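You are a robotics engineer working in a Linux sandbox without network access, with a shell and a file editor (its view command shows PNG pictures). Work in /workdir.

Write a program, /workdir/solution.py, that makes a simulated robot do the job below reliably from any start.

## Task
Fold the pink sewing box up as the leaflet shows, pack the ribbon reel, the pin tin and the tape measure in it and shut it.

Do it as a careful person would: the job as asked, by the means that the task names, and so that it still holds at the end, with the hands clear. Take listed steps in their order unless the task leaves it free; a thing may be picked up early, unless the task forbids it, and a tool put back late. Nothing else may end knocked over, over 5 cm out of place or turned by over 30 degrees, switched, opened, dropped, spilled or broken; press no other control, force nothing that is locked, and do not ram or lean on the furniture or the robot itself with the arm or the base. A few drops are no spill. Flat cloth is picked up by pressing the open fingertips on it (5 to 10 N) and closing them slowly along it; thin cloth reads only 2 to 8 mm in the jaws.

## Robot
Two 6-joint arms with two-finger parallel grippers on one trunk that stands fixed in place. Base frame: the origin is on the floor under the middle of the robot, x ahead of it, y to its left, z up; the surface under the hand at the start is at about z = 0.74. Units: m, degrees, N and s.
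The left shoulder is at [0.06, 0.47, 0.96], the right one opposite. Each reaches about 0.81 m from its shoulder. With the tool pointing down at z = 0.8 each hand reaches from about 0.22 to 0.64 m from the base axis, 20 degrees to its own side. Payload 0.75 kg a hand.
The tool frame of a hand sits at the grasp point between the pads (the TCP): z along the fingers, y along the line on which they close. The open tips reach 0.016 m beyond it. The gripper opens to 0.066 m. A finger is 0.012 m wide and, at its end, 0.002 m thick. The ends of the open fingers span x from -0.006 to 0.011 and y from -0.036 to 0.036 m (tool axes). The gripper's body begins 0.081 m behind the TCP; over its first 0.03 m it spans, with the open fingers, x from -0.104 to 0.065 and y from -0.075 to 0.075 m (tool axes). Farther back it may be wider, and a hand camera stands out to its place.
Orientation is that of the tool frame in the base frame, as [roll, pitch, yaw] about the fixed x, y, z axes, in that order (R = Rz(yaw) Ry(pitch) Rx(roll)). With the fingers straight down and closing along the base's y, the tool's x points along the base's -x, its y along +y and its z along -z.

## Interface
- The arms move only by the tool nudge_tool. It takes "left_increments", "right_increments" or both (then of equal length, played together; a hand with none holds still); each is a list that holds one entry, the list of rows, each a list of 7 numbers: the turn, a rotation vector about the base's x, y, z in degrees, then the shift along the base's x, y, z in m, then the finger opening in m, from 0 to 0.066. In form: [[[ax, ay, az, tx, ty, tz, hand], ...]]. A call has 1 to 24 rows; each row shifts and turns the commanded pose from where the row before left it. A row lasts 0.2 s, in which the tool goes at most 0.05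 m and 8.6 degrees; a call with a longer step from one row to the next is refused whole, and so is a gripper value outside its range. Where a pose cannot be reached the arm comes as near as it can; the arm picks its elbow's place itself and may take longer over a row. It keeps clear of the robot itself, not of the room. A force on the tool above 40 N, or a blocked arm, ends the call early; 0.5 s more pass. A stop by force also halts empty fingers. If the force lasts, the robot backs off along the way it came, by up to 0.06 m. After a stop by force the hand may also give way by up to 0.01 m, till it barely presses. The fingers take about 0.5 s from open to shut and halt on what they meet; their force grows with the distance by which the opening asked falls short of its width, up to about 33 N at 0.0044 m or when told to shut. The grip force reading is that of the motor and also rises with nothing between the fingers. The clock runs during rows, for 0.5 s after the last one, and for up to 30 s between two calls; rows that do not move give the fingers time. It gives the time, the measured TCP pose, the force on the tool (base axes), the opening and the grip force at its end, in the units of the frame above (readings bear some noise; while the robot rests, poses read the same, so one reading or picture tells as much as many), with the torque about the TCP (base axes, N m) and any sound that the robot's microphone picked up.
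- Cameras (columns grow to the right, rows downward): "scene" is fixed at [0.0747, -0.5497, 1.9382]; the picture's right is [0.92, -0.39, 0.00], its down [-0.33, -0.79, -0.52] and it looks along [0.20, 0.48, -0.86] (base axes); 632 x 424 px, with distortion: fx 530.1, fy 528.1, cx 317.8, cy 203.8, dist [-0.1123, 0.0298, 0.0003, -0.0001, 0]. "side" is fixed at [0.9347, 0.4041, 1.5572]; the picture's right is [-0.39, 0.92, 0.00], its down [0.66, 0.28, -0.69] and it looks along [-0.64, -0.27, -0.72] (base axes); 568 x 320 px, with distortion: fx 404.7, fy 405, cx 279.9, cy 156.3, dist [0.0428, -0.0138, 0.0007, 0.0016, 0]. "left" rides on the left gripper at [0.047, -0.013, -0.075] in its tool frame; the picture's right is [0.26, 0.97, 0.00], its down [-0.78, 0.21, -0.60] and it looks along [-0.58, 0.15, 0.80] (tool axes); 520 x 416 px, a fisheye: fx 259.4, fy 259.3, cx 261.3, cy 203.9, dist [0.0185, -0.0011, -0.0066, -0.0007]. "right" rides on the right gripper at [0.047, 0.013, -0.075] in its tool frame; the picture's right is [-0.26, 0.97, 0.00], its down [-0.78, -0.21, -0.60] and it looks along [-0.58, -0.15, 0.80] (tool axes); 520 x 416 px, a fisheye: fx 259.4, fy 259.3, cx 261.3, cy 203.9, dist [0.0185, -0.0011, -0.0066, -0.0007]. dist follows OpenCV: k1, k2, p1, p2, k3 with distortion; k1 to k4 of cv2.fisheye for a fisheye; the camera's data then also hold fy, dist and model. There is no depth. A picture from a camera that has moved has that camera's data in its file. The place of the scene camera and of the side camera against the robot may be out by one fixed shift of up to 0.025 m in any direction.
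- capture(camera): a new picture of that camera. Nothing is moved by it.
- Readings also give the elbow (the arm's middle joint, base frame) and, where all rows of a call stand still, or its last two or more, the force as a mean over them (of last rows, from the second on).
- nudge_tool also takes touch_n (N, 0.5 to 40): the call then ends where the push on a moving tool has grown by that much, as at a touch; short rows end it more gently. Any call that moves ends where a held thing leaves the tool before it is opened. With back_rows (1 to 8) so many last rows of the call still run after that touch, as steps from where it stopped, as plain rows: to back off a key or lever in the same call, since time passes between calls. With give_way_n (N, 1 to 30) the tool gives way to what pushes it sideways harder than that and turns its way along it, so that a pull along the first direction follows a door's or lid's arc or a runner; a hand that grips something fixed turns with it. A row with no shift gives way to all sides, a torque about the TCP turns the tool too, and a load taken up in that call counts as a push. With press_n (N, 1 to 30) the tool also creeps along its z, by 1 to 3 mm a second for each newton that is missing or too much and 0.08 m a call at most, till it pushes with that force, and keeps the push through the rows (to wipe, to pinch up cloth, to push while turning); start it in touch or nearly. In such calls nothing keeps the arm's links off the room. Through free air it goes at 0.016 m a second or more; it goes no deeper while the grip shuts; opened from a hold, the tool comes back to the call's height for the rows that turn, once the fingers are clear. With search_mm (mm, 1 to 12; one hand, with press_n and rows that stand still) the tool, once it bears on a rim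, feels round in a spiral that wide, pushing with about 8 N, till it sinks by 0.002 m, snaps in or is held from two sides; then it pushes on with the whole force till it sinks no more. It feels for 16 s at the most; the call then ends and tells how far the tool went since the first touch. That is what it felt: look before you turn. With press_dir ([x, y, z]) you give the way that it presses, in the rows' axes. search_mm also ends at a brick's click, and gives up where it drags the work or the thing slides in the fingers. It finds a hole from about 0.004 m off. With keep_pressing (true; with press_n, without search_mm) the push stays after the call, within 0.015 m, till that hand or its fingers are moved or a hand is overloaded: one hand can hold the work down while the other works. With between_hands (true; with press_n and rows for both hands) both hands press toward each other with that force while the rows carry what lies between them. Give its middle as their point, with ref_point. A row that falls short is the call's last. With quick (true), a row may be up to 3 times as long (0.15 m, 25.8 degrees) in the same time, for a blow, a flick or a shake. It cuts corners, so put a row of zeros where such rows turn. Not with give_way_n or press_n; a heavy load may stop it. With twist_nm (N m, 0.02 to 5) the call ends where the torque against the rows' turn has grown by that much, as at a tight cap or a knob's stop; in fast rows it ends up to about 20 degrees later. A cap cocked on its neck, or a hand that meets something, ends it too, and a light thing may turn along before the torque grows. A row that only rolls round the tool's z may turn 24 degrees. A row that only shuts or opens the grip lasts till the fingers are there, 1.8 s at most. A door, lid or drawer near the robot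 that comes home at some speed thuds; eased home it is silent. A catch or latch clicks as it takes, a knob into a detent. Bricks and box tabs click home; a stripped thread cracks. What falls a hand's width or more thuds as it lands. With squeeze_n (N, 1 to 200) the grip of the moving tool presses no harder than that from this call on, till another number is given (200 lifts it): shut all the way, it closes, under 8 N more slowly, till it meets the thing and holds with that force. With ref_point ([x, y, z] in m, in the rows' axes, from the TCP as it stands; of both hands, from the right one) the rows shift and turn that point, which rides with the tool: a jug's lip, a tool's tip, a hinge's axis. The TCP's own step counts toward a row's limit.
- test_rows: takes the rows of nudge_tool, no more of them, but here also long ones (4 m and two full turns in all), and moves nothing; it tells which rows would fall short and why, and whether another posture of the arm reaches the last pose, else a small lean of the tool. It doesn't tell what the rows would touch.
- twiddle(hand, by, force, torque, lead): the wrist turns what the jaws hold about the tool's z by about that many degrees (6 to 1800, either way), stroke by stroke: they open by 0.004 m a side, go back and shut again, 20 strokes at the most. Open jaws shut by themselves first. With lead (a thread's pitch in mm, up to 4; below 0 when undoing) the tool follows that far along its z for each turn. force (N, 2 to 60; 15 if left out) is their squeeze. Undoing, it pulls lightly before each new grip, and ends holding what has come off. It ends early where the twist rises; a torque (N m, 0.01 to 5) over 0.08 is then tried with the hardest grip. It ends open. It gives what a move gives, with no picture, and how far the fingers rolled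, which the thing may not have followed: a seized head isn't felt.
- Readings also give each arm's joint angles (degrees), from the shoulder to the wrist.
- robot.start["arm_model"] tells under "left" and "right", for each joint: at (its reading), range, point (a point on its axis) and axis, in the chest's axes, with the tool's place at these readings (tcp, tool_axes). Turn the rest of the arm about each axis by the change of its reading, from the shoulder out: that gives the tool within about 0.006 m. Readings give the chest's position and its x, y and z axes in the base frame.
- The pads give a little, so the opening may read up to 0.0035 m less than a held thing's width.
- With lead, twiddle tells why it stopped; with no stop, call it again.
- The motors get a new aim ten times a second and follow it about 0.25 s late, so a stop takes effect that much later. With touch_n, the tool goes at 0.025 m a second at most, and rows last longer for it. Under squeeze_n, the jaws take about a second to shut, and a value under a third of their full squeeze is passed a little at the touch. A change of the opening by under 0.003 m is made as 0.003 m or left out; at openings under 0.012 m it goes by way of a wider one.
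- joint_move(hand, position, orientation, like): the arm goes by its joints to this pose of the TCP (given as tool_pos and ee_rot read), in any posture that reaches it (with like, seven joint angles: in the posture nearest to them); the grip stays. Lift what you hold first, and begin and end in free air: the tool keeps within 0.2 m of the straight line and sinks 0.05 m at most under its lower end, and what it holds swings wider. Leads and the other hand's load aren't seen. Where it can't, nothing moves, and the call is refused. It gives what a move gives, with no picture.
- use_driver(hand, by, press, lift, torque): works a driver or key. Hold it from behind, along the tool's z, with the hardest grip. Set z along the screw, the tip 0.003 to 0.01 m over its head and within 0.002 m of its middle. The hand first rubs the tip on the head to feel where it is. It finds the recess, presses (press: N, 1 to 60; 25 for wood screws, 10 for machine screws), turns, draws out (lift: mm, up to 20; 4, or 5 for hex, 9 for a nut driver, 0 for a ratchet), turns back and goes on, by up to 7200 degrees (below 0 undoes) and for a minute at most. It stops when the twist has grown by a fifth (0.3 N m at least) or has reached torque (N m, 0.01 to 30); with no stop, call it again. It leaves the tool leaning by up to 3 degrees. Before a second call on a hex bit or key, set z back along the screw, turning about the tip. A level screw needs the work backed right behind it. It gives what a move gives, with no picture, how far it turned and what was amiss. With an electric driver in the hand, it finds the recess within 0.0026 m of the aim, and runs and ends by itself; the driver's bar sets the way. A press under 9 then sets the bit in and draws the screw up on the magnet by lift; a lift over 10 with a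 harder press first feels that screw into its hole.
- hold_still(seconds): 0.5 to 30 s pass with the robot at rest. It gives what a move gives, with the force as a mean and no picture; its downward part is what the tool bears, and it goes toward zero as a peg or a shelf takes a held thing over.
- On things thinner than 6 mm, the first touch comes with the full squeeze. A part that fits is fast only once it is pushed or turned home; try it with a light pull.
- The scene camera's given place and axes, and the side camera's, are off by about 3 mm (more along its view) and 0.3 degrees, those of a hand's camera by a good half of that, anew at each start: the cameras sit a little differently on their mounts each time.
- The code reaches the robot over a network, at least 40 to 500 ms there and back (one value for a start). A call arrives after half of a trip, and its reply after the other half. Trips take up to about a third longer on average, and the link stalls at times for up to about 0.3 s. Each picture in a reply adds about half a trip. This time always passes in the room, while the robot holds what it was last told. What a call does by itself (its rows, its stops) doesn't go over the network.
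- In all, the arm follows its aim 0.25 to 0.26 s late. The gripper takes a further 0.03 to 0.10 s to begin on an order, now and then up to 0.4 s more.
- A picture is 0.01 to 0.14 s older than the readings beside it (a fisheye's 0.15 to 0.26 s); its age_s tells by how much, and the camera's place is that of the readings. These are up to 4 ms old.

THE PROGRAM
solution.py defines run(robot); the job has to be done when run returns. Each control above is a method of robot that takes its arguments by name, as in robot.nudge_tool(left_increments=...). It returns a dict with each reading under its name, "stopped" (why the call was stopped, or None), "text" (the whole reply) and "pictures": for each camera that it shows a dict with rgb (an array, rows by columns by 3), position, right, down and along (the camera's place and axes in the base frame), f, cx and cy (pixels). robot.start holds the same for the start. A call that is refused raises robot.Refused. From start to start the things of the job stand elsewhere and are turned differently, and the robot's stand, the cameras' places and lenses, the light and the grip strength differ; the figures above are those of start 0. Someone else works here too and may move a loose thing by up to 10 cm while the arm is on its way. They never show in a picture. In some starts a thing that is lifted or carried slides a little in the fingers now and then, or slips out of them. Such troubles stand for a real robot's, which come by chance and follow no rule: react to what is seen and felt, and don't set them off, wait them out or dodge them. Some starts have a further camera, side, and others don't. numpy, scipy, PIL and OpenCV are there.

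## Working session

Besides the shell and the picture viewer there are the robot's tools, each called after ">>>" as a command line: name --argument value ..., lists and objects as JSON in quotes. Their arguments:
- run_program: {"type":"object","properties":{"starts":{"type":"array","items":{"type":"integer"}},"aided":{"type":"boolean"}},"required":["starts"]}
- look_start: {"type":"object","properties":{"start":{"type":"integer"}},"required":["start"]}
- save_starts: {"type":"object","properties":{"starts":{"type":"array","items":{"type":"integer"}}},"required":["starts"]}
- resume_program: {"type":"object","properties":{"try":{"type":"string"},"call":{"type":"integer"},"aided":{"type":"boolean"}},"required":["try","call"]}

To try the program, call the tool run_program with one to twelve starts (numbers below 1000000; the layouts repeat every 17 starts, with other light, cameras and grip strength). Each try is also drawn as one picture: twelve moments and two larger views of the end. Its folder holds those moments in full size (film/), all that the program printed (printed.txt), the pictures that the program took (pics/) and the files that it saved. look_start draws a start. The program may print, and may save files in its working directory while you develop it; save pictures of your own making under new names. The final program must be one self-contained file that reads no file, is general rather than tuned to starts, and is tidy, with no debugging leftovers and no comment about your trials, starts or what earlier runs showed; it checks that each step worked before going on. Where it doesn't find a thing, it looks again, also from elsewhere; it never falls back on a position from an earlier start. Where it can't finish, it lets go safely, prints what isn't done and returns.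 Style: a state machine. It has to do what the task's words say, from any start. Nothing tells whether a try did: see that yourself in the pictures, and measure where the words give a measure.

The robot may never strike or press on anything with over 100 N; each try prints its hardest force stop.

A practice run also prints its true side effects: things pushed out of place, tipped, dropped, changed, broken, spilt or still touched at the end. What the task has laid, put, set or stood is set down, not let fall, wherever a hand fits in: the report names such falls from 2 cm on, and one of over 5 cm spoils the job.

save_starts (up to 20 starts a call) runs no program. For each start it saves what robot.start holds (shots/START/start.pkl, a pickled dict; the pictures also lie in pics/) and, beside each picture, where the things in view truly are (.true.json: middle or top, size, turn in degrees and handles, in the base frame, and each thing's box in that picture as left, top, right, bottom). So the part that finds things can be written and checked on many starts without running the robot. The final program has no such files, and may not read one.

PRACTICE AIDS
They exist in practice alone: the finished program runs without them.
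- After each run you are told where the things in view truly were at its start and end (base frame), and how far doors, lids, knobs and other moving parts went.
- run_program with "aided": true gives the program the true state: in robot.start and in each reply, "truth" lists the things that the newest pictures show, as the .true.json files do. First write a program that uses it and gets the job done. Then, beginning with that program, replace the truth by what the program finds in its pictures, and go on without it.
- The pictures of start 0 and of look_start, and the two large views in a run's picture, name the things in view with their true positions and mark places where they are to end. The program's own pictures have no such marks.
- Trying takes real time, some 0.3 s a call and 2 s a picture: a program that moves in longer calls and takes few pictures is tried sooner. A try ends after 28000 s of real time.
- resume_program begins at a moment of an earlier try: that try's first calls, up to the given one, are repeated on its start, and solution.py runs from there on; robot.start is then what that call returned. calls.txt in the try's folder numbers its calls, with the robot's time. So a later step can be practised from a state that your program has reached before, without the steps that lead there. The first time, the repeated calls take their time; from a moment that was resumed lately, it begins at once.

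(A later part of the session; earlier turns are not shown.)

```bash
cd /workdir/dev; cat lib0.py kinlib.py vis0.py model.py ctl.py cal.py devrig.py
```

```text
import numpy as np, cv2, pickle, time
from scipy.spatial.transform import Rotation as Rot
np.set_printoptions(precision=4, suppress=True, linewidth=200)
def unit(v):
    v=np.asarray(v,float); return v/np.linalg.norm(v)
def rv(v): return Rot.from_rotvec(v).as_matrix()
def logm(R): return Rot.from_matrix(R).as_rotvec()
def rpy(a): return Rot.from_euler('xyz',a,degrees=True).as_matrix()
def frame(z,y):
    z=unit(z); y=unit(np.asarray(y,float)-z*np.dot(y,z)); return np.stack([np.cross(y,z),y,z],1)
class Rig:
    def __init__(s,robot):
        s.r=robot; s.last=robot.start; s.log=[]
        s.cmd={h:s.read(h) for h in ('left','right')}
        s.grip={h:min(0.066,max(0,s.last[h+'_opening'])) for h in ('left','right')}
        s.truth={}
        s.note(robot.start)
    def note(s,rep):
        for t in rep.get('truth',[]) or []:
            if isinstance(t,dict): s.truth[t['name']]=t
    def read(s,h): return np.array(s.last[h+'_tool_pos']),rpy(s.last[h+'_ee_rot'])
    def rows(s,h,poses,step,turn):
        p,R=s.cmd[h]; out=[]; g=s.grip[h]
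        for w in poses:
            p2=p if w[0] is None else np.asarray(w[0],float); R2=R if w[1] is None else w[1]
            if len(w)>2: g=w[2]
            d=p2-p; a=np.degrees(logm(R2@R.T))
            n=max(1,int(np.ceil(max(np.linalg.norm(d)/step,np.linalg.norm(a)/turn)-1e-6)))
            out+=[[*(a/n),*(d/n),g]]*n; p,R=p2,R2
        return [[float(x) for x in r] for r in out]
    def move(s,left=None,right=None,step=0.03,turn=7,still=0,**kw):
        rows={h:s.rows(h,w,step,turn) for h,w in (('left',left),('right',right)) if w}
        n=max(len(r) for r in rows.values())+still
        for h,r in rows.items(): r+=[[0]*6+[r[-1][6]]]*(n-len(r))
        for i in range(0,n,24):
            rep=s.r.nudge_tool(**{h+'_increments':[r[i:i+24]] for h,r in rows.items()},**kw)
            s.last=rep; s.note(rep)
            for h,r in rows.items():
                p,R=s.cmd[h]
                for q in r[i:i+24]: p=p+q[3:6]; R=rv(np.radians(q[:3]))@R
                s.cmd[h]=(p,R); s.grip[h]=q[6]
            if rep['stopped']:
                print('  STOPPED',rep['stopped']); break
        return rep
    def show(s,tag,hands=('left','right')):
        for h in hands:
            p,R=s.read(h); c,C=s.cmd[h]
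            print(f"{tag} t={s.last['time_s']} {h[0]} p",p,'err',np.round((p-c)*1000,1),np.round(np.degrees(logm(R@C.T)),1),'F',s.last[h+'_wrist_force'],'q',s.last[h+'_joint angles'],'o',s.last[h+'_opening'])
    def snap(s,cam,tag=''):
        rep=s.r.capture(camera=cam); s.note(rep)
        s.log.append(dict(tag=tag,cam=cam,pic=rep['pictures'][cam],last={k:v for k,v in s.last.items() if k not in('pictures','arm_model')},truth=rep.get('truth'),cmd=dict(s.cmd)))
        return rep
    def save(s): pickle.dump(s.log,open('log.pkl','wb'))
    def angles(s,tag=''):
        print(tag,{n[16:]:t['now'] for n,t in s.truth.items() if 'now' in t}, s.truth['pink sewing box']['centre'], s.truth['pink sewing box']['yaw'],s.truth['pink sewing box']['tilt'])
SIDE={'left':-1.0,'right':1.0}
def Rz(a): c,s=np.cos(a),np.sin(a); return np.array([[c,-s,0],[s,c,0],[0,0,1.]])
def Ry(a): c,s=np.cos(a),np.sin(a); return np.array([[c,0,s],[0,1.,0],[-s,0,c]])
def Rx(a): c,s=np.cos(a),np.sin(a); return np.array([[1.,0,0],[0,c,-s],[0,s,c]])
def shoulder(h): return np.array([0.06,-0.47*SIDE[h],0.96])
def chain(h,q):
    s=SIDE[h]; S=shoulder(h)
    R1=Rz(s*q[0]); R2=R1@Ry(q[1]); E=S+R2@[0.0596,0,0.3]; R3=R2@Ry(q[2]); W=E+R3@[0,0,0.3]
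    R4=R3@Rz(s*q[3]); R5=R4@Ry(q[4]); R=R5@Rz(s*q[5]); P=W+R[:,2]*0.1998
    A=np.array([[0,0,s],R1[:,1],R1[:,1],s*R3[:,2],R4[:,1],s*R[:,2]]); O=np.array([S,S,E,W,W,W])
    return P,R,A,O
def fk(h,q): return chain(h,q)[:2]
def jac(h,q):
    P,R,A,O=chain(h,q); return np.vstack([np.cross(A,P-O).T,A.T])
def ik(h,P,R,near=None):
    s=SIDE[h]; W=P-R[:,2]*0.1998-shoulder(h); q0=np.arctan2(W[1],W[0]); r=np.hypot(W[0],W[1]); d=np.linalg.norm(W)
    a=np.hypot(0.0596,0.3); b=0.3; off=np.arctan2(0.0596,0.3)
    c=(d*d-a*a-b*b)/(2*a*b)
    if c>1: return None
    e=np.arccos(max(c,-1)); q1=np.arctan2(r,W[2])-np.arctan2(b*np.sin(e),a+b*np.cos(e))-off; q2=e+off
    M=(Rz(q0)@Ry(q1+q2)).T@R
    out=[]
    for f in (1,-1):
        q4=f*np.arccos(np.clip(M[2,2],-1,1)); q3=np.arctan2(f*M[1,2],f*M[0,2]); q5=np.arctan2(f*M[2,1],-f*M[2,0])
        out.append(np.array([s*q0,q1,q2,s*q3,q4,s*q5]))
    if near is None: return out[0]
    return min(out,key=lambda q:np.abs(q-near).sum())
def qread(rep,h):
    q=np.radians(np.delete(rep[h+'_joint angles'],2)); r=ik(h,np.array(rep[h+'_tool_pos']),rpy(rep[h+'_ee_rot']),q)
    return q if r is None or np.abs(r-q).max()>0.01 else r
from scipy.ndimage import map_coordinates
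def project(cam,P,pose=None):
    o,C=pose if pose is not None else cam_pose(cam)
    x,y,z=np.moveaxis((np.asarray(P,float)-o)@C,-1,0); k=cam['dist']
    if cam['model']=='fisheye':
        r=np.hypot(x,y)+1e-12; t=np.arctan2(r,z); t2=t*t
        td=t*(1+t2*(k[0]+t2*(k[1]+t2*(k[2]+t2*k[3])))); a=x/r*td; b=y/r*td; bad=t>1.3
    else:
        a=x/z; b=y/z; r2=a*a+b*b; g=1+r2*(k[0]+r2*(k[1]+r2*k[4]))
        a,b=a*g+2*k[2]*a*b+k[3]*(r2+2*a*a), b*g+k[2]*(r2+2*b*b)+2*k[3]*a*b; bad=(z<=0)|(r2>1.2)
    uv=np.stack([cam['cx']+cam['f']*a,cam['cy']+cam['fy']*b],-1); uv[bad]=-1e4
    return uv
def cam_pose(cam):
    C=np.stack([cam['right'],cam['down'],cam['along']],1).astype(float); u,_,vt=np.linalg.svd(C)
    return np.array(cam['position'],float),u@vt
def pinkness(cam):
    if 'm' not in cam:
        c=cv2.GaussianBlur(cam['rgb'].astype(np.float32),(0,0),0.7)+3
        cam['m']=np.log(c[...,0]*c[...,2]/c[...,1]**2); cam['v']=c.max(2); cam['bg']=np.log(c[...,2]/c[...,1]); cam['lg']=np.log(c[...,0])
    return cam['m']
def sample(img,uv,cval=0): return map_coordinates(img,[uv[...,1],uv[...,0]],order=1,cval=cval)
HALF=[(0,-200.5),(33,-200.5),(33,-203.3),(68.5,-203.3),(68.5,-200.2),(86.8,-200),(89.3,-153),(95,-152.6),(129.5,-152.6),(139.4,-133),(139.4,-94),(141,-93),(141,93),(139,94),(139,130),(129,150),(95,150),(90,151),(104,160),(113,170),(121,183),(126.5,197),(126.5,307),(86,323.5),(81,329),(70,370.5),(0,370.5)]
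def outline_points(half,step=0.005):
    H=np.array(half)/1000; poly=np.vstack([H,H[::-1]*[-1,1]]); P=[];N=[]
    for a,b in zip(poly[:-1],poly[1:]):
        L=np.linalg.norm(b-a)
        if L<0.012: continue
        t=(b-a)/L
        for s in np.linspace(0.004,L-0.004,max(1,int(L/step))): P.append([*(a+s*t),0]); N.append([t[1],-t[0],0])
    return np.array(P),np.array(N)
def fit_flat(cam,pose,P,N,ranges=(30,30,20,12,6,4,3,3)):
    m=pinkness(cam); o,C=pose
    for rng in ranges:
        Q=P.copy(); Q[:,2]=np.where(((o-P)*N).sum(1)>0,0.002,0.003)
        uv=project(cam,Q,(o,C)); T=np.cross([0,0,1],N)
        t=project(cam,Q+1e-3*T,(o,C))-uv; n=np.c_[t[:,1],-t[:,0]]; n/=np.linalg.norm(n,axis=1)[:,None]+1e-9
        n*=np.sign(((project(cam,Q+1e-3*N,(o,C))-uv)*n).sum(1))[:,None]
        s=np.arange(-rng-3,rng+3.01,0.5); pts=uv[:,None]+s[None,:,None]*n[:,None]
        M=sample(m,pts); Vv=sample(cam['v'],pts)
        ins,out=M[:,:-12],M[:,12:]; ok=(ins>0.2)&(out<0.05)&(Vv[:,:-12]>55)&(Vv[:,12:]>55)
        gr=(M[:,4:-8]-M[:,8:-4])*ok; k=gr.argmax(1); i=np.arange(len(P)); good=gr[i,k]>0.1
        w=np.maximum(gr-0.6*gr[i,k][:,None],0)*(np.abs(np.arange(gr.shape[1])-k[:,None])<5); d=(w*s[6:-6]).sum(1)/(w.sum(1)+1e-9)
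        if good.sum()<20: return (o,C),0,99
        tgt=uv+d[:,None]*n; Qg,ng,tg=Q[good],n[good],tgt[good]
        for it in range(4):
            u0=project(cam,Qg,(o,C)); r=((tg-u0)*ng).sum(1); J=[]
            for j in range(6):
                e=np.zeros(6); e[j]=1e-5; J.append(((project(cam,Qg,(o+e[:3],rv(e[3:])@C))-u0)*ng).sum(1)/1e-5)
            J=np.array(J).T; sc=max(0.4,1.5*np.median(np.abs(r))); W=1/(1+(r/sc)**2)
            dx=np.linalg.solve(J.T@(J*W[:,None])+np.diag([1e3]*3+[50]*3)*sc**2,J.T@(W*r)); o=o+dx[:3]; C=rv(dx[3:])@C
    k=np.abs(r)<1.0; cam['obs']=(Qg[k],ng[k],tg[k])
    return (o,C),int((np.abs(r)<1.2).sum()),float(np.median(np.abs(r)))
def box_pose(t):
    return np.array([t['centre'][0],t['centre'][1],0.74]),Rz(np.radians(t['yaw']))

CREASES=[((-85,96.5),(85,96.5)),((-80,146.2),(80,146.2)),((-75,329),(75,329)),((-25,-96.5),(25,-96.5))]+[((k*a[0],a[1]),(k*b[0],b[1])) for k in (1,-1) for a,b in [((91.5,-85),(91.5,85)),((86,160),(86,318)),((100,93.2),(135,93.2)),((100,-93.2),(135,-93.2))]]
def mirrored(half): return half+[(-u,v) for u,v in half[::-1]]
# name: parent, point on the crease, direction in which the panel leaves it, outline (flat, mm)
PANELS={'base':(None,(0,0),(0,0),mirrored([(91.5,-96.5),(91.5,96.5)])),
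 'front':('base',(0,-96.5),(0,-1),mirrored([(93,-145.7),(93,-96.5)])),
 'top':('front',(0,-145.7),(0,-1),mirrored([(89.5,-152.4),(89.5,-145.7)])),
 'inner':('top',(0,-152.4),(0,-1),mirrored([(86.8,-200.5),(89.3,-152.4)])),
 'back':('base',(0,96.5),(0,1),mirrored([(93,96.5),(93,146.2)])),
 'lid':('back',(0,146.2),(0,1),mirrored([(86,146.2),(86,329)])),
 'flap':('lid',(0,329),(0,1),mirrored([(81,329),(70,370.5)]))}
for k in (1,-1):
    for name,parent,at_,out,poly in (('side','base',(91.5,0),(1,0),[(91.5,-93.2),(141,-93.2),(141,93.2),(91.5,93.2)]),
        ('fear',('side',k),(0,-93.2),(0,-1),[(95,-152.6),(129.5,-152.6),(139.4,-133),(139.4,-93.2),(95,-93.2)]),
        ('bear',('side',k),(0,93.2),(0,1),[(94,93.2),(139,93.2),(139,130),(129,150),(94,150)]),
        ('wing','lid',(86,0),(1,0),[(86,150),(90,151),(104,160),(113,170),(121,183),(126.5,197),(126.5,307),(86,323.5)])):
        PANELS[name,k]=(parent,(k*at_[0],at_[1]),(k*out[0],out[1]),[(k*u,v) for u,v in poly[::k]])
def fold(name,ang):
    """rotation and shift (mm) that take a panel from the flat blank to its place"""
    parent,p,out,_=PANELS[name]
    if parent is None: return np.eye(3),np.zeros(3)
    R0,t0=fold(parent,ang); R=rv(np.radians(ang.get(name,0))*np.cross([*out,0],[0,0,1])); p=np.array([*p,1.5])
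    return R0@R,R0@(p-R@p)+t0
def spot(name,ang,u,v,z=1.5): R,t=fold(name,ang); return R@[u,v,z]+t
def filled(poly,st=7):
    P=np.array(poly,np.float32); lo,hi=P.min(0),P.max(0); G=np.stack(np.meshgrid(*[np.linspace(a,b,int((b-a)/st)+2) for a,b in zip(lo,hi)]),-1).reshape(-1,2)
    G=G[[cv2.pointPolygonTest(P,(float(a),float(b)),True)>-1 for a,b in G]]; return np.c_[G,np.full(len(G),1.5)]
FILLED={n:filled(p[3]) for n,p in PANELS.items()}
def box_cloud(g,skip=()):
    P=np.vstack([FILLED[n]@R.T+t for n in PANELS if n not in skip for R,t in [fold(n,g.ang)]]); return g.c+P[P[:,2]>9]@g.B.T/1000
def friction(h,q):
    """half-width of each joint's dead band and its sag under gravity (rad)"""
    P,R,A,O=chain(h,q); S,E,W=O[0],O[2],O[3]; parts=[((S+E)/2,0.8,1),((E+W)/2,1.2,2),(W+0.08*R[:,2],1.0,5)]
    G=np.array([sum(m*np.cross(c-O[j],[0,0,-9.81])@A[j] for c,m,k in parts if k>=j) for j in range(6)])
    return np.radians([0.12,0.45+0.078*abs(G[1]),0.42,0.16,0.24,0.18]),np.radians([0,-0.148,-0.08,-0.3,-0.25,0])*G
STIFF=np.array([94.,265.,227.,60.,60.,40.])
TIP=np.array([0,0,0.016])
_out=open('out.txt','w')
def P_(*a,**k):
    print(*a,file=_out,**k); _out.flush()
import re
class Fault(Exception): pass
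class Arm:
    def __init__(s,h,rep):
        s.h=h; s.off=np.zeros(6); s.q=qread(rep,h); s.cmd=fk(h,s.q); s.qc=s.q.copy(); s.s=np.zeros(6); s.bp=np.zeros(3); s.bR=np.eye(3)
        s.qt=s.q.copy(); s.F=np.zeros(3); s.grip=float(np.clip(rep[h+'_opening'],0,0.066))
    def pose(s,q=None):
        p,R=fk(s.h,(s.q if q is None else q)+s.off); return p+R@TIP,R
    def goal(s): return s.pose(s.qt)
    def resync(s): s.cmd=fk(s.h,s.q); s.qc=s.q.copy(); s.qt=s.q.copy(); s.s=np.zeros(6); s.bp=np.zeros(3); s.bR=np.eye(3); s.F=np.zeros(3)
    def solve(s,p,R,near=None):
        q=ik(s.h,p-R@TIP,R)
        if q is None: raise RuntimeError(f'{s.h} out of reach {p}')
        return q-s.off
    def plan(s,ways,step,turn):
        p,R=s.goal(); F=s.F; qt=s.qt; st=s.s.copy(); qm=s.q.copy() if not F.any() else s.qt.copy(); cp,cR=s.cmd; g=s.grip; out=[]
        for index,w in enumerate(ways):
            p2=w.get('p',p); R2=w.get('R',R); F2=np.asarray(w.get('F',F),float); g0=g; g=w.get('g',g); a=logm(R2@R.T); q0=qt; q2=s.solve(p2,R2)
            n=max(1,w.get('n',1),int(np.ceil(max(np.linalg.norm(p2-p)/w.get('step',step),np.degrees(max(np.linalg.norm(a),0.6*np.abs(q2-q0).max()))/turn)-1e-6)))
            for k in range(1,n+1):
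                t=k/n; qt=q0+t*(q2-q0) if w.get('joints') else s.solve(p+t*(p2-p),rv(t*a)@R); Fk=F+t*(F2-F)
                d=qt-qm; dead=np.radians(0.04); mv=np.abs(d)>dead; st=np.where(mv,np.sign(d),st); qm=np.where(mv,qt,qm)
                play,sag=friction(s.h,qt); qc=qt+play*st+sag+jac(s.h,qt)[:3].T@Fk/STIFF; np_,nR=fk(s.h,qc); np_=np_+s.bp; nR=nR@s.bR
                dp=np_-cp; da=np.degrees(logm(nR@cR.T)); m=int(np.ceil(max(np.linalg.norm(dp)/0.049,np.linalg.norm(da)/8.5,1e-9)))
                for i in range(m): out.append(([float(x) for x in (*(da/m),*(dp/m),g0+(g-g0)*t)],qt,st,Fk,qc,(np_,nR),index))
                cp,cR=np_,nR
            p,R,F=p2,R2,F2
        return out
class Rig:
    def __init__(s,robot):
        s.r=robot; s.last=robot.start; s.log=[]; s.truth={}; s.worst=[]; s.ang={}; s.note(robot.start)
        s.arm={h:Arm(h,s.last) for h in ('left','right')}
    def note(s,rep):
        for t in rep.get('truth',[]) or []: s.truth[t['name']]=t
    def move(s,left=None,right=None,step=0.025,turn=6,still=0,**kw):
        pl={h:s.arm[h].plan(w,step,turn) for h,w in (('left',left),('right',right)) if w}
        n=max(len(r) for r in pl.values())+still
        for r in pl.values(): r+=[([0.]*6+[r[-1][0][6]],*r[-1][1:])]*(n-len(r))
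        for i in range(0,n,24):
            if s.mock: s.r.r.plan={h:[x[1] for x in r[i:i+24]] for h,r in pl.items()}
            rep=s.r.nudge_tool(**{h+'_increments':[[x[0] for x in r[i:i+24]]] for h,r in pl.items()},**kw)
            s.last=rep; s.note(rep)
            for h,r in pl.items():
                a=s.arm[h]; row,a.qt,a.s,a.F,a.qc,a.cmd,_=r[i:i+24][-1]; a.grip=row[6]
            for h,a in s.arm.items(): a.q=qread(rep,h)
            tail=rep['text'].split('chest axes')[1].split('\n',1)[1:]
            tail=[t for t in (tail[0].split('\n') if tail else []) if not t.startswith('stops so far')]
            if tail: P_('   TEXT',tail)
            if rep['stopped']:
                P_('   STOP',rep['stopped'])
                for h in pl: s.arm[h].resync(); s.arm[h].grip=float(np.clip(rep[h+'_opening'],0,0.066))
                if 'left the tool' not in rep['text']: raise Fault(rep['stopped'])
                row=i+int(re.search(r'stopped in row (\d+)',rep['text'])[1])-1
                return s.move(**{h:dict(left=left,right=right)[h][r[min(row,n-1)][6]:] for h,r in pl.items()},step=step,turn=turn,still=still,**kw)
        return rep
    def learn(s,h):
        a=s.arm[h]; play,sag=friction(h,a.q); p,R=fk(h,a.q+play*a.s+sag); a.bp=a.cmd[0]-p; a.bR=R.T@a.cmd[1]
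    def go(s,left=None,right=None,**kw):
        s.move(left,right,still=1,**kw)
        if s.mock: return
        hs=[h for h,w in (('left',left),('right',right)) if w]
        for it in range(2):
            bad=[]
            for h in hs:
                s.learn(h); a=s.arm[h]
                if np.linalg.norm(a.pose()[0]-a.goal()[0])>0.0012: bad.append(h)
            if not bad: break
            s.move(**{h:[{}] for h in bad},still=1)
    def show(s,tag,hands=('left','right')):
        for h in hands:
            a=s.arm[h]; p,R=a.pose(); c,C=a.goal(); B=s.B
            P_(f"{tag} t={s.last['time_s']} {h[0]} p",np.round(B.T@(p-s.c)*1000,1),'err',np.round(B.T@(p-c)*1000,1),np.round(np.degrees(logm(R@C.T)),1),'F',np.round(B.T@s.last[h+'_wrist_force'],1),'q',np.degrees(a.q).round().astype(int),'o',s.last[h+'_opening'])
    def snap(s,cam,tag=''):
        rep=s.r.capture(camera=cam); s.note(rep)
        s.log.append(dict(tag=tag,cam=cam,pic=rep['pictures'][cam],last={k:v for k,v in s.last.items() if k not in('pictures','arm_model')},truth=rep.get('truth'),off={h:a.off for h,a in s.arm.items()}))
        return rep
    def save(s): pickle.dump(s.log,open('log.pkl','wb'))
    def angles(s,tag=''):
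        b=s.truth['pink sewing box']
        P_('  ',tag,{''.join(w[0] for w in n[16:].split())+('d' if n.endswith('lid') else ''):round(t['now'],1) for n,t in s.truth.items() if 'now' in t and abs(t['now'])>0.5},b['centre'],b['yaw'],b['tilt'])
    def boxframe(s): s.c,s.B=box_pose(s.truth['pink sewing box'])
    def W(s,u,v,z): return s.c+s.B@np.array([u,v,z])/1000
    def O(s,tilt,az,roll):
        """fingers lean `tilt` from straight down with the wrist toward azimuth az; roll 0: closing along v, fisheye on the -u side"""
        az=np.radians(az)
        return s.B@rv(np.radians(tilt)*np.array([-np.sin(az),np.cos(az),0]))@Rz(np.radians(roll))@np.diag([-1.,1,-1])
OFF9={'left':np.radians([-0.07,-0.34,0.16,0.93,-0.6,1.8]),'right':np.radians([0.27,-0.58,0.86,-1.54,-0.9,2.34])}

def at(p,R,y=0,x=0): return dict(p=p-R@np.array([x,y,0])/1000,R=R)

from scipy.spatial import cKDTree
def block(x,y,z,st=14):
    G=np.stack(np.meshgrid(*[np.linspace(*r,max(2,int((r[1]-r[0])/st)+1)) for r in (x,y,z)]),-1).reshape(-1,3)
    return G[sum((G[:,i]==r[0])|(G[:,i]==r[1]) for i,r in enumerate((x,y,z)))>1]
BODY=np.vstack([block((-35,30),(-76,76),(88,125)),block((-112,-35),(-24,24),(112,160)),block((30,65),(-25,25),(85,125)),block((-32,32),(-32,32),(125,250))])
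FING=np.array([(x*(6+21*min(z,57)/57),y*(2+24*min(z,57)/57),z) for z in range(0,90,12) for x in (-1,0,1) for y in (0,1)])
def cloud(p,R,gap):
    F=FING+[0,gap*500,0]; return p+(np.vstack([BODY,F,F*[1,-1,1]])*[1,1,-1]/1000)@R.T
def margins(h,p,R,gap,tree=None,off=np.zeros(6),box=None):
    q=ik(h,p-R@TIP,R)
    if q is None: return {'reach':-99}
    q=np.degrees(q-off); C=cloud(p,R,gap)
    m=dict(reach=(0.572-np.linalg.norm(p-0.216*R[:,2]-shoulder(h)))*1000,q1=(65-q[1])*4,sing=(q[4]-12)*2,q4=(122-q[4])*2,roll=170-max(abs(q[3]),abs(q[5])),
        table=(C[:len(BODY),2].min()-TABLE)*1000-4,platform=np.maximum(C[:,0]-0.175,C[:,2]-0.833).min()*1000)
    if tree is not None: m['hand']=tree.query(C,distance_upper_bound=0.06)[0].min()*1000-14
    if box is not None:
        O=chain(h,np.radians(q))[3]
        m['box']=box.query(C,distance_upper_bound=0.06)[0].min()*1000-4; m['forearm']=box.query(np.linspace(O[2],O[3],10),distance_upper_bound=0.1)[0].min()*1000-45
    return m
def choose(g,h,options,poses,avoid=None,cap=10,tag='',skip=()):
    """option = (cost,*args); the one whose poses keep the best margins wins"""
    tree=None if avoid is None else cKDTree(np.vstack([cloud(*k) for k in avoid])); best=(-1e9,)
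    box=box_cloud(g,skip); box=cKDTree(box) if len(box) else None
    for o in sorted(options,key=lambda o:o[0]):
        if cap-o[0]<=best[0]: break
        m=(cap,'ok')
        for k in poses(*o[1:]):
            m=min(m,min((v,n) for n,v in margins(h,*k,tree,g.arm[h].off,box).items()))
            if m[0]-o[0]<=best[0]: break
        if m[0]-o[0]>best[0]: best=(m[0]-o[0],m,o[1:])
    P_('  choose',tag,h,np.round(best[2],1),round(best[1][0]),best[1][1]); g.worst.append((round(best[1][0]),best[1][1],tag))
    if best[1][0]<-4: raise Fault(f'no room for {tag}')
    return best[2]
from scipy.optimize import least_squares
TABLE=0.74
def top_view(cam,pose,xs,ys,z):
    X,Y=np.meshgrid(xs,ys); uv=project(cam,np.stack([X,Y,np.full_like(X,z)],-1),pose); m=pinkness(cam)
    seen=sample(cam['v'],uv)>60
    return np.where(seen,np.where((sample(m,uv)>0.15)&(sample(cam['bg'],uv)>-0.15),1.,-1.),0).astype(np.float32)
def locate_blank(cams):
    res=0.006; xs=np.arange(-0.1,1.0,res); ys=np.arange(-0.6,0.95,res)
    M=sum(top_view(c,cam_pose(c),xs,ys,TABLE+0.003) for c in cams).clip(-1,1)
    H=np.array(HALF)/1000; poly=np.vstack([H,H[::-1]*[-1,1]]); n=70; best=(-1e9,)
    for yaw in np.radians(np.arange(-180,180,3)):
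        T=np.zeros((2*n+1,2*n+1),np.uint8); cv2.fillPoly(T,[np.round((poly@Rz(yaw)[:2,:2].T/res+n)*16).astype(np.int32)],1,shift=4)
        K=2.*T-cv2.dilate(T,np.ones((15,15),np.uint8)); S=cv2.filter2D(M,-1,K.astype(np.float32),borderType=cv2.BORDER_CONSTANT)
        j,i=np.unravel_index(S.argmax(),S.shape); best=max(best,(S[j,i]/np.abs(K).sum(),xs[i],ys[j],yaw))
    return best
def pose_info(cam,pose):
    Q,n,t=cam['obs']; o,C=pose; u0=project(cam,Q,pose); J=[]
    for j in range(6):
        e=np.zeros(6); e[j]=1e-5; J.append(((project(cam,Q,(o+e[:3],rv(e[3:])@C))-u0)*n).sum(1)/1e-5)
    J=np.array(J).T; return J.T@J/2.0**2
class Calib:
    def __init__(s,g):
        s.g=g; s.views=[]; s.x={h:np.zeros(12) for h in g.arm}; s.boxes=[]; s.PN=outline_points(HALF)
    def camera(s,h,q,mount,x=None):
        x=s.x[h] if x is None else x; p,R=fk(h,q+x[:6]); return p+R@(mount[0]+x[6:9]),R@rv(x[9:12])@mount[1]
    def look(s,h,tag='',keep=None):
        g=s.g
        if g.mock: return True
        P,N=s.PN; k=keep(P*1000) if keep else np.ones(len(P),bool); cam=g.snap(h,tag)['pictures'][h]; q=g.arm[h].q; p,R=fk(h,q); o,C=cam_pose(cam); mount=(R.T@(o-p),R.T@C)
        o,C=s.camera(h,q,mount); pose,n,r=fit_flat(cam,(g.B.T@(o-g.c),g.B.T@C),P[k],N[k])
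        P_('  look',h,tag,n,round(r,2))
        if n<50 or r>0.6: return False
        cov=np.linalg.inv(pose_info(cam,pose)+np.eye(6))+np.diag([0.0008]*3+[0.002]*3)**2
        s.views.append((h,q.copy(),mount,pose,np.linalg.cholesky(np.linalg.inv(cov)).T,len(s.boxes)-1)); s.solve(); return True
    def moved(s,x,y,yaw): s.boxes.append(np.array([x,y,yaw])); s.place()
    def place(s): b=s.boxes[-1]; s.g.c=np.array([b[0],b[1],TABLE]); s.g.B=Rz(b[2])
    def solve(s):
        sig=np.array([*np.radians([0.4,0.8,0.8,2,2,3]),*[0.0017]*3,*[0.003]*3]); b0=np.ravel(s.boxes)
        def res(z):
            x={'left':z[:12],'right':z[12:24]}; b=z[24:].reshape(-1,3); out=[z[:12]/sig,z[12:24]/sig,(z[24:]-b0)/0.2]
            for h,q,mount,(o,C),Wt,k in s.views:
                o2,C2=s.camera(h,q,mount,x[h]); B=Rz(b[k,2]); out.append(Wt@np.r_[B.T@(o2-[*b[k,:2],TABLE])-o,logm(B.T@C2@C.T)])
            return np.concatenate(out)
        r=least_squares(res,np.r_[s.x['left'],s.x['right'],b0],x_scale=0.01,loss='soft_l1',f_scale=3); z=r.x; s.res=r.fun
        s.x={'left':z[:12],'right':z[12:24]}; s.boxes=list(z[24:].reshape(-1,3)); s.place()
        for h,a in s.g.arm.items(): a.off=s.x[h][:6].copy()
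def aim(h,target,tilt,az,roll,dist):
    """hand pose whose camera looks at the target from dist away"""
    az=np.radians(az); R=rv(np.radians(tilt)*np.array([-np.sin(az),np.cos(az),0]))@Rz(np.radians(roll))@np.diag([-1.,1,-1])
    along=R@[-0.58,-0.15*SIDE[h],0.80]
    return dict(p=target-along*dist-R@[0.047,0.013*SIDE[h],-0.091],R=R)
import base64,copy
class Counted:
    def __init__(s,r,n): s.r=r; s.n=n; s.start=r.start; s.Refused=r.Refused
    def __getattr__(s,k):
        f=getattr(s.r,k)
        def call(*a,**kw): s.n+=1; return f(*a,**kw)
        return call
_Rig=Rig
class Rig(_Rig):
    def __init__(s,robot):
        s.states={}; s.mock=getattr(robot,'mock',None) is True; s.cal=None; st=pickle.loads(base64.b64decode(RESUME)) if RESUME else None
        if st and 'left_tool_pos' not in robot.start: robot.start.update(st['last'])
        super().__init__(Counted(robot,st['n'] if st else 0))
        if st:
            for h in s.arm: s.arm[h].__dict__.update(st['arm'][h])
            s.c,s.B=st['c'],st['B']; s.ang=st.get('ang',{}); s.dz=st.get('dz',{}); s.cal=Calib(s); s.cal.__dict__.update(st['cal']); s.truth={**st['truth'],**s.truth}
    def keep(s): s.states[s.r.n]=copy.deepcopy(dict(n=s.r.n,ang=s.ang,dz=getattr(s,'dz',{}),cal={k:v for k,v in s.cal.__dict__.items() if k not in('g','PN')} if s.cal else None,arm={h:a.__dict__ for h,a in s.arm.items()},c=getattr(s,'c',None),B=getattr(s,'B',None),truth=s.truth,last={k:v for k,v in s.last.items() if k not in('pictures','arm_model','truth')}))
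    def move(s,*a,**k): r=super().move(*a,**k); s.keep(); return r
    def mark(s,t):
        s.keep(); P_('== call',s.r.n,t)
        if s.mock: s.r.r.tag=t; s.r.r.OFF.update({h:a.off for h,a in s.arm.items()})
    def save(s):
        if s.mock: print([w for w in s.worst if w[0]<8])
        super().save(); pickle.dump(s.states,open('states.pkl','wb'))
```

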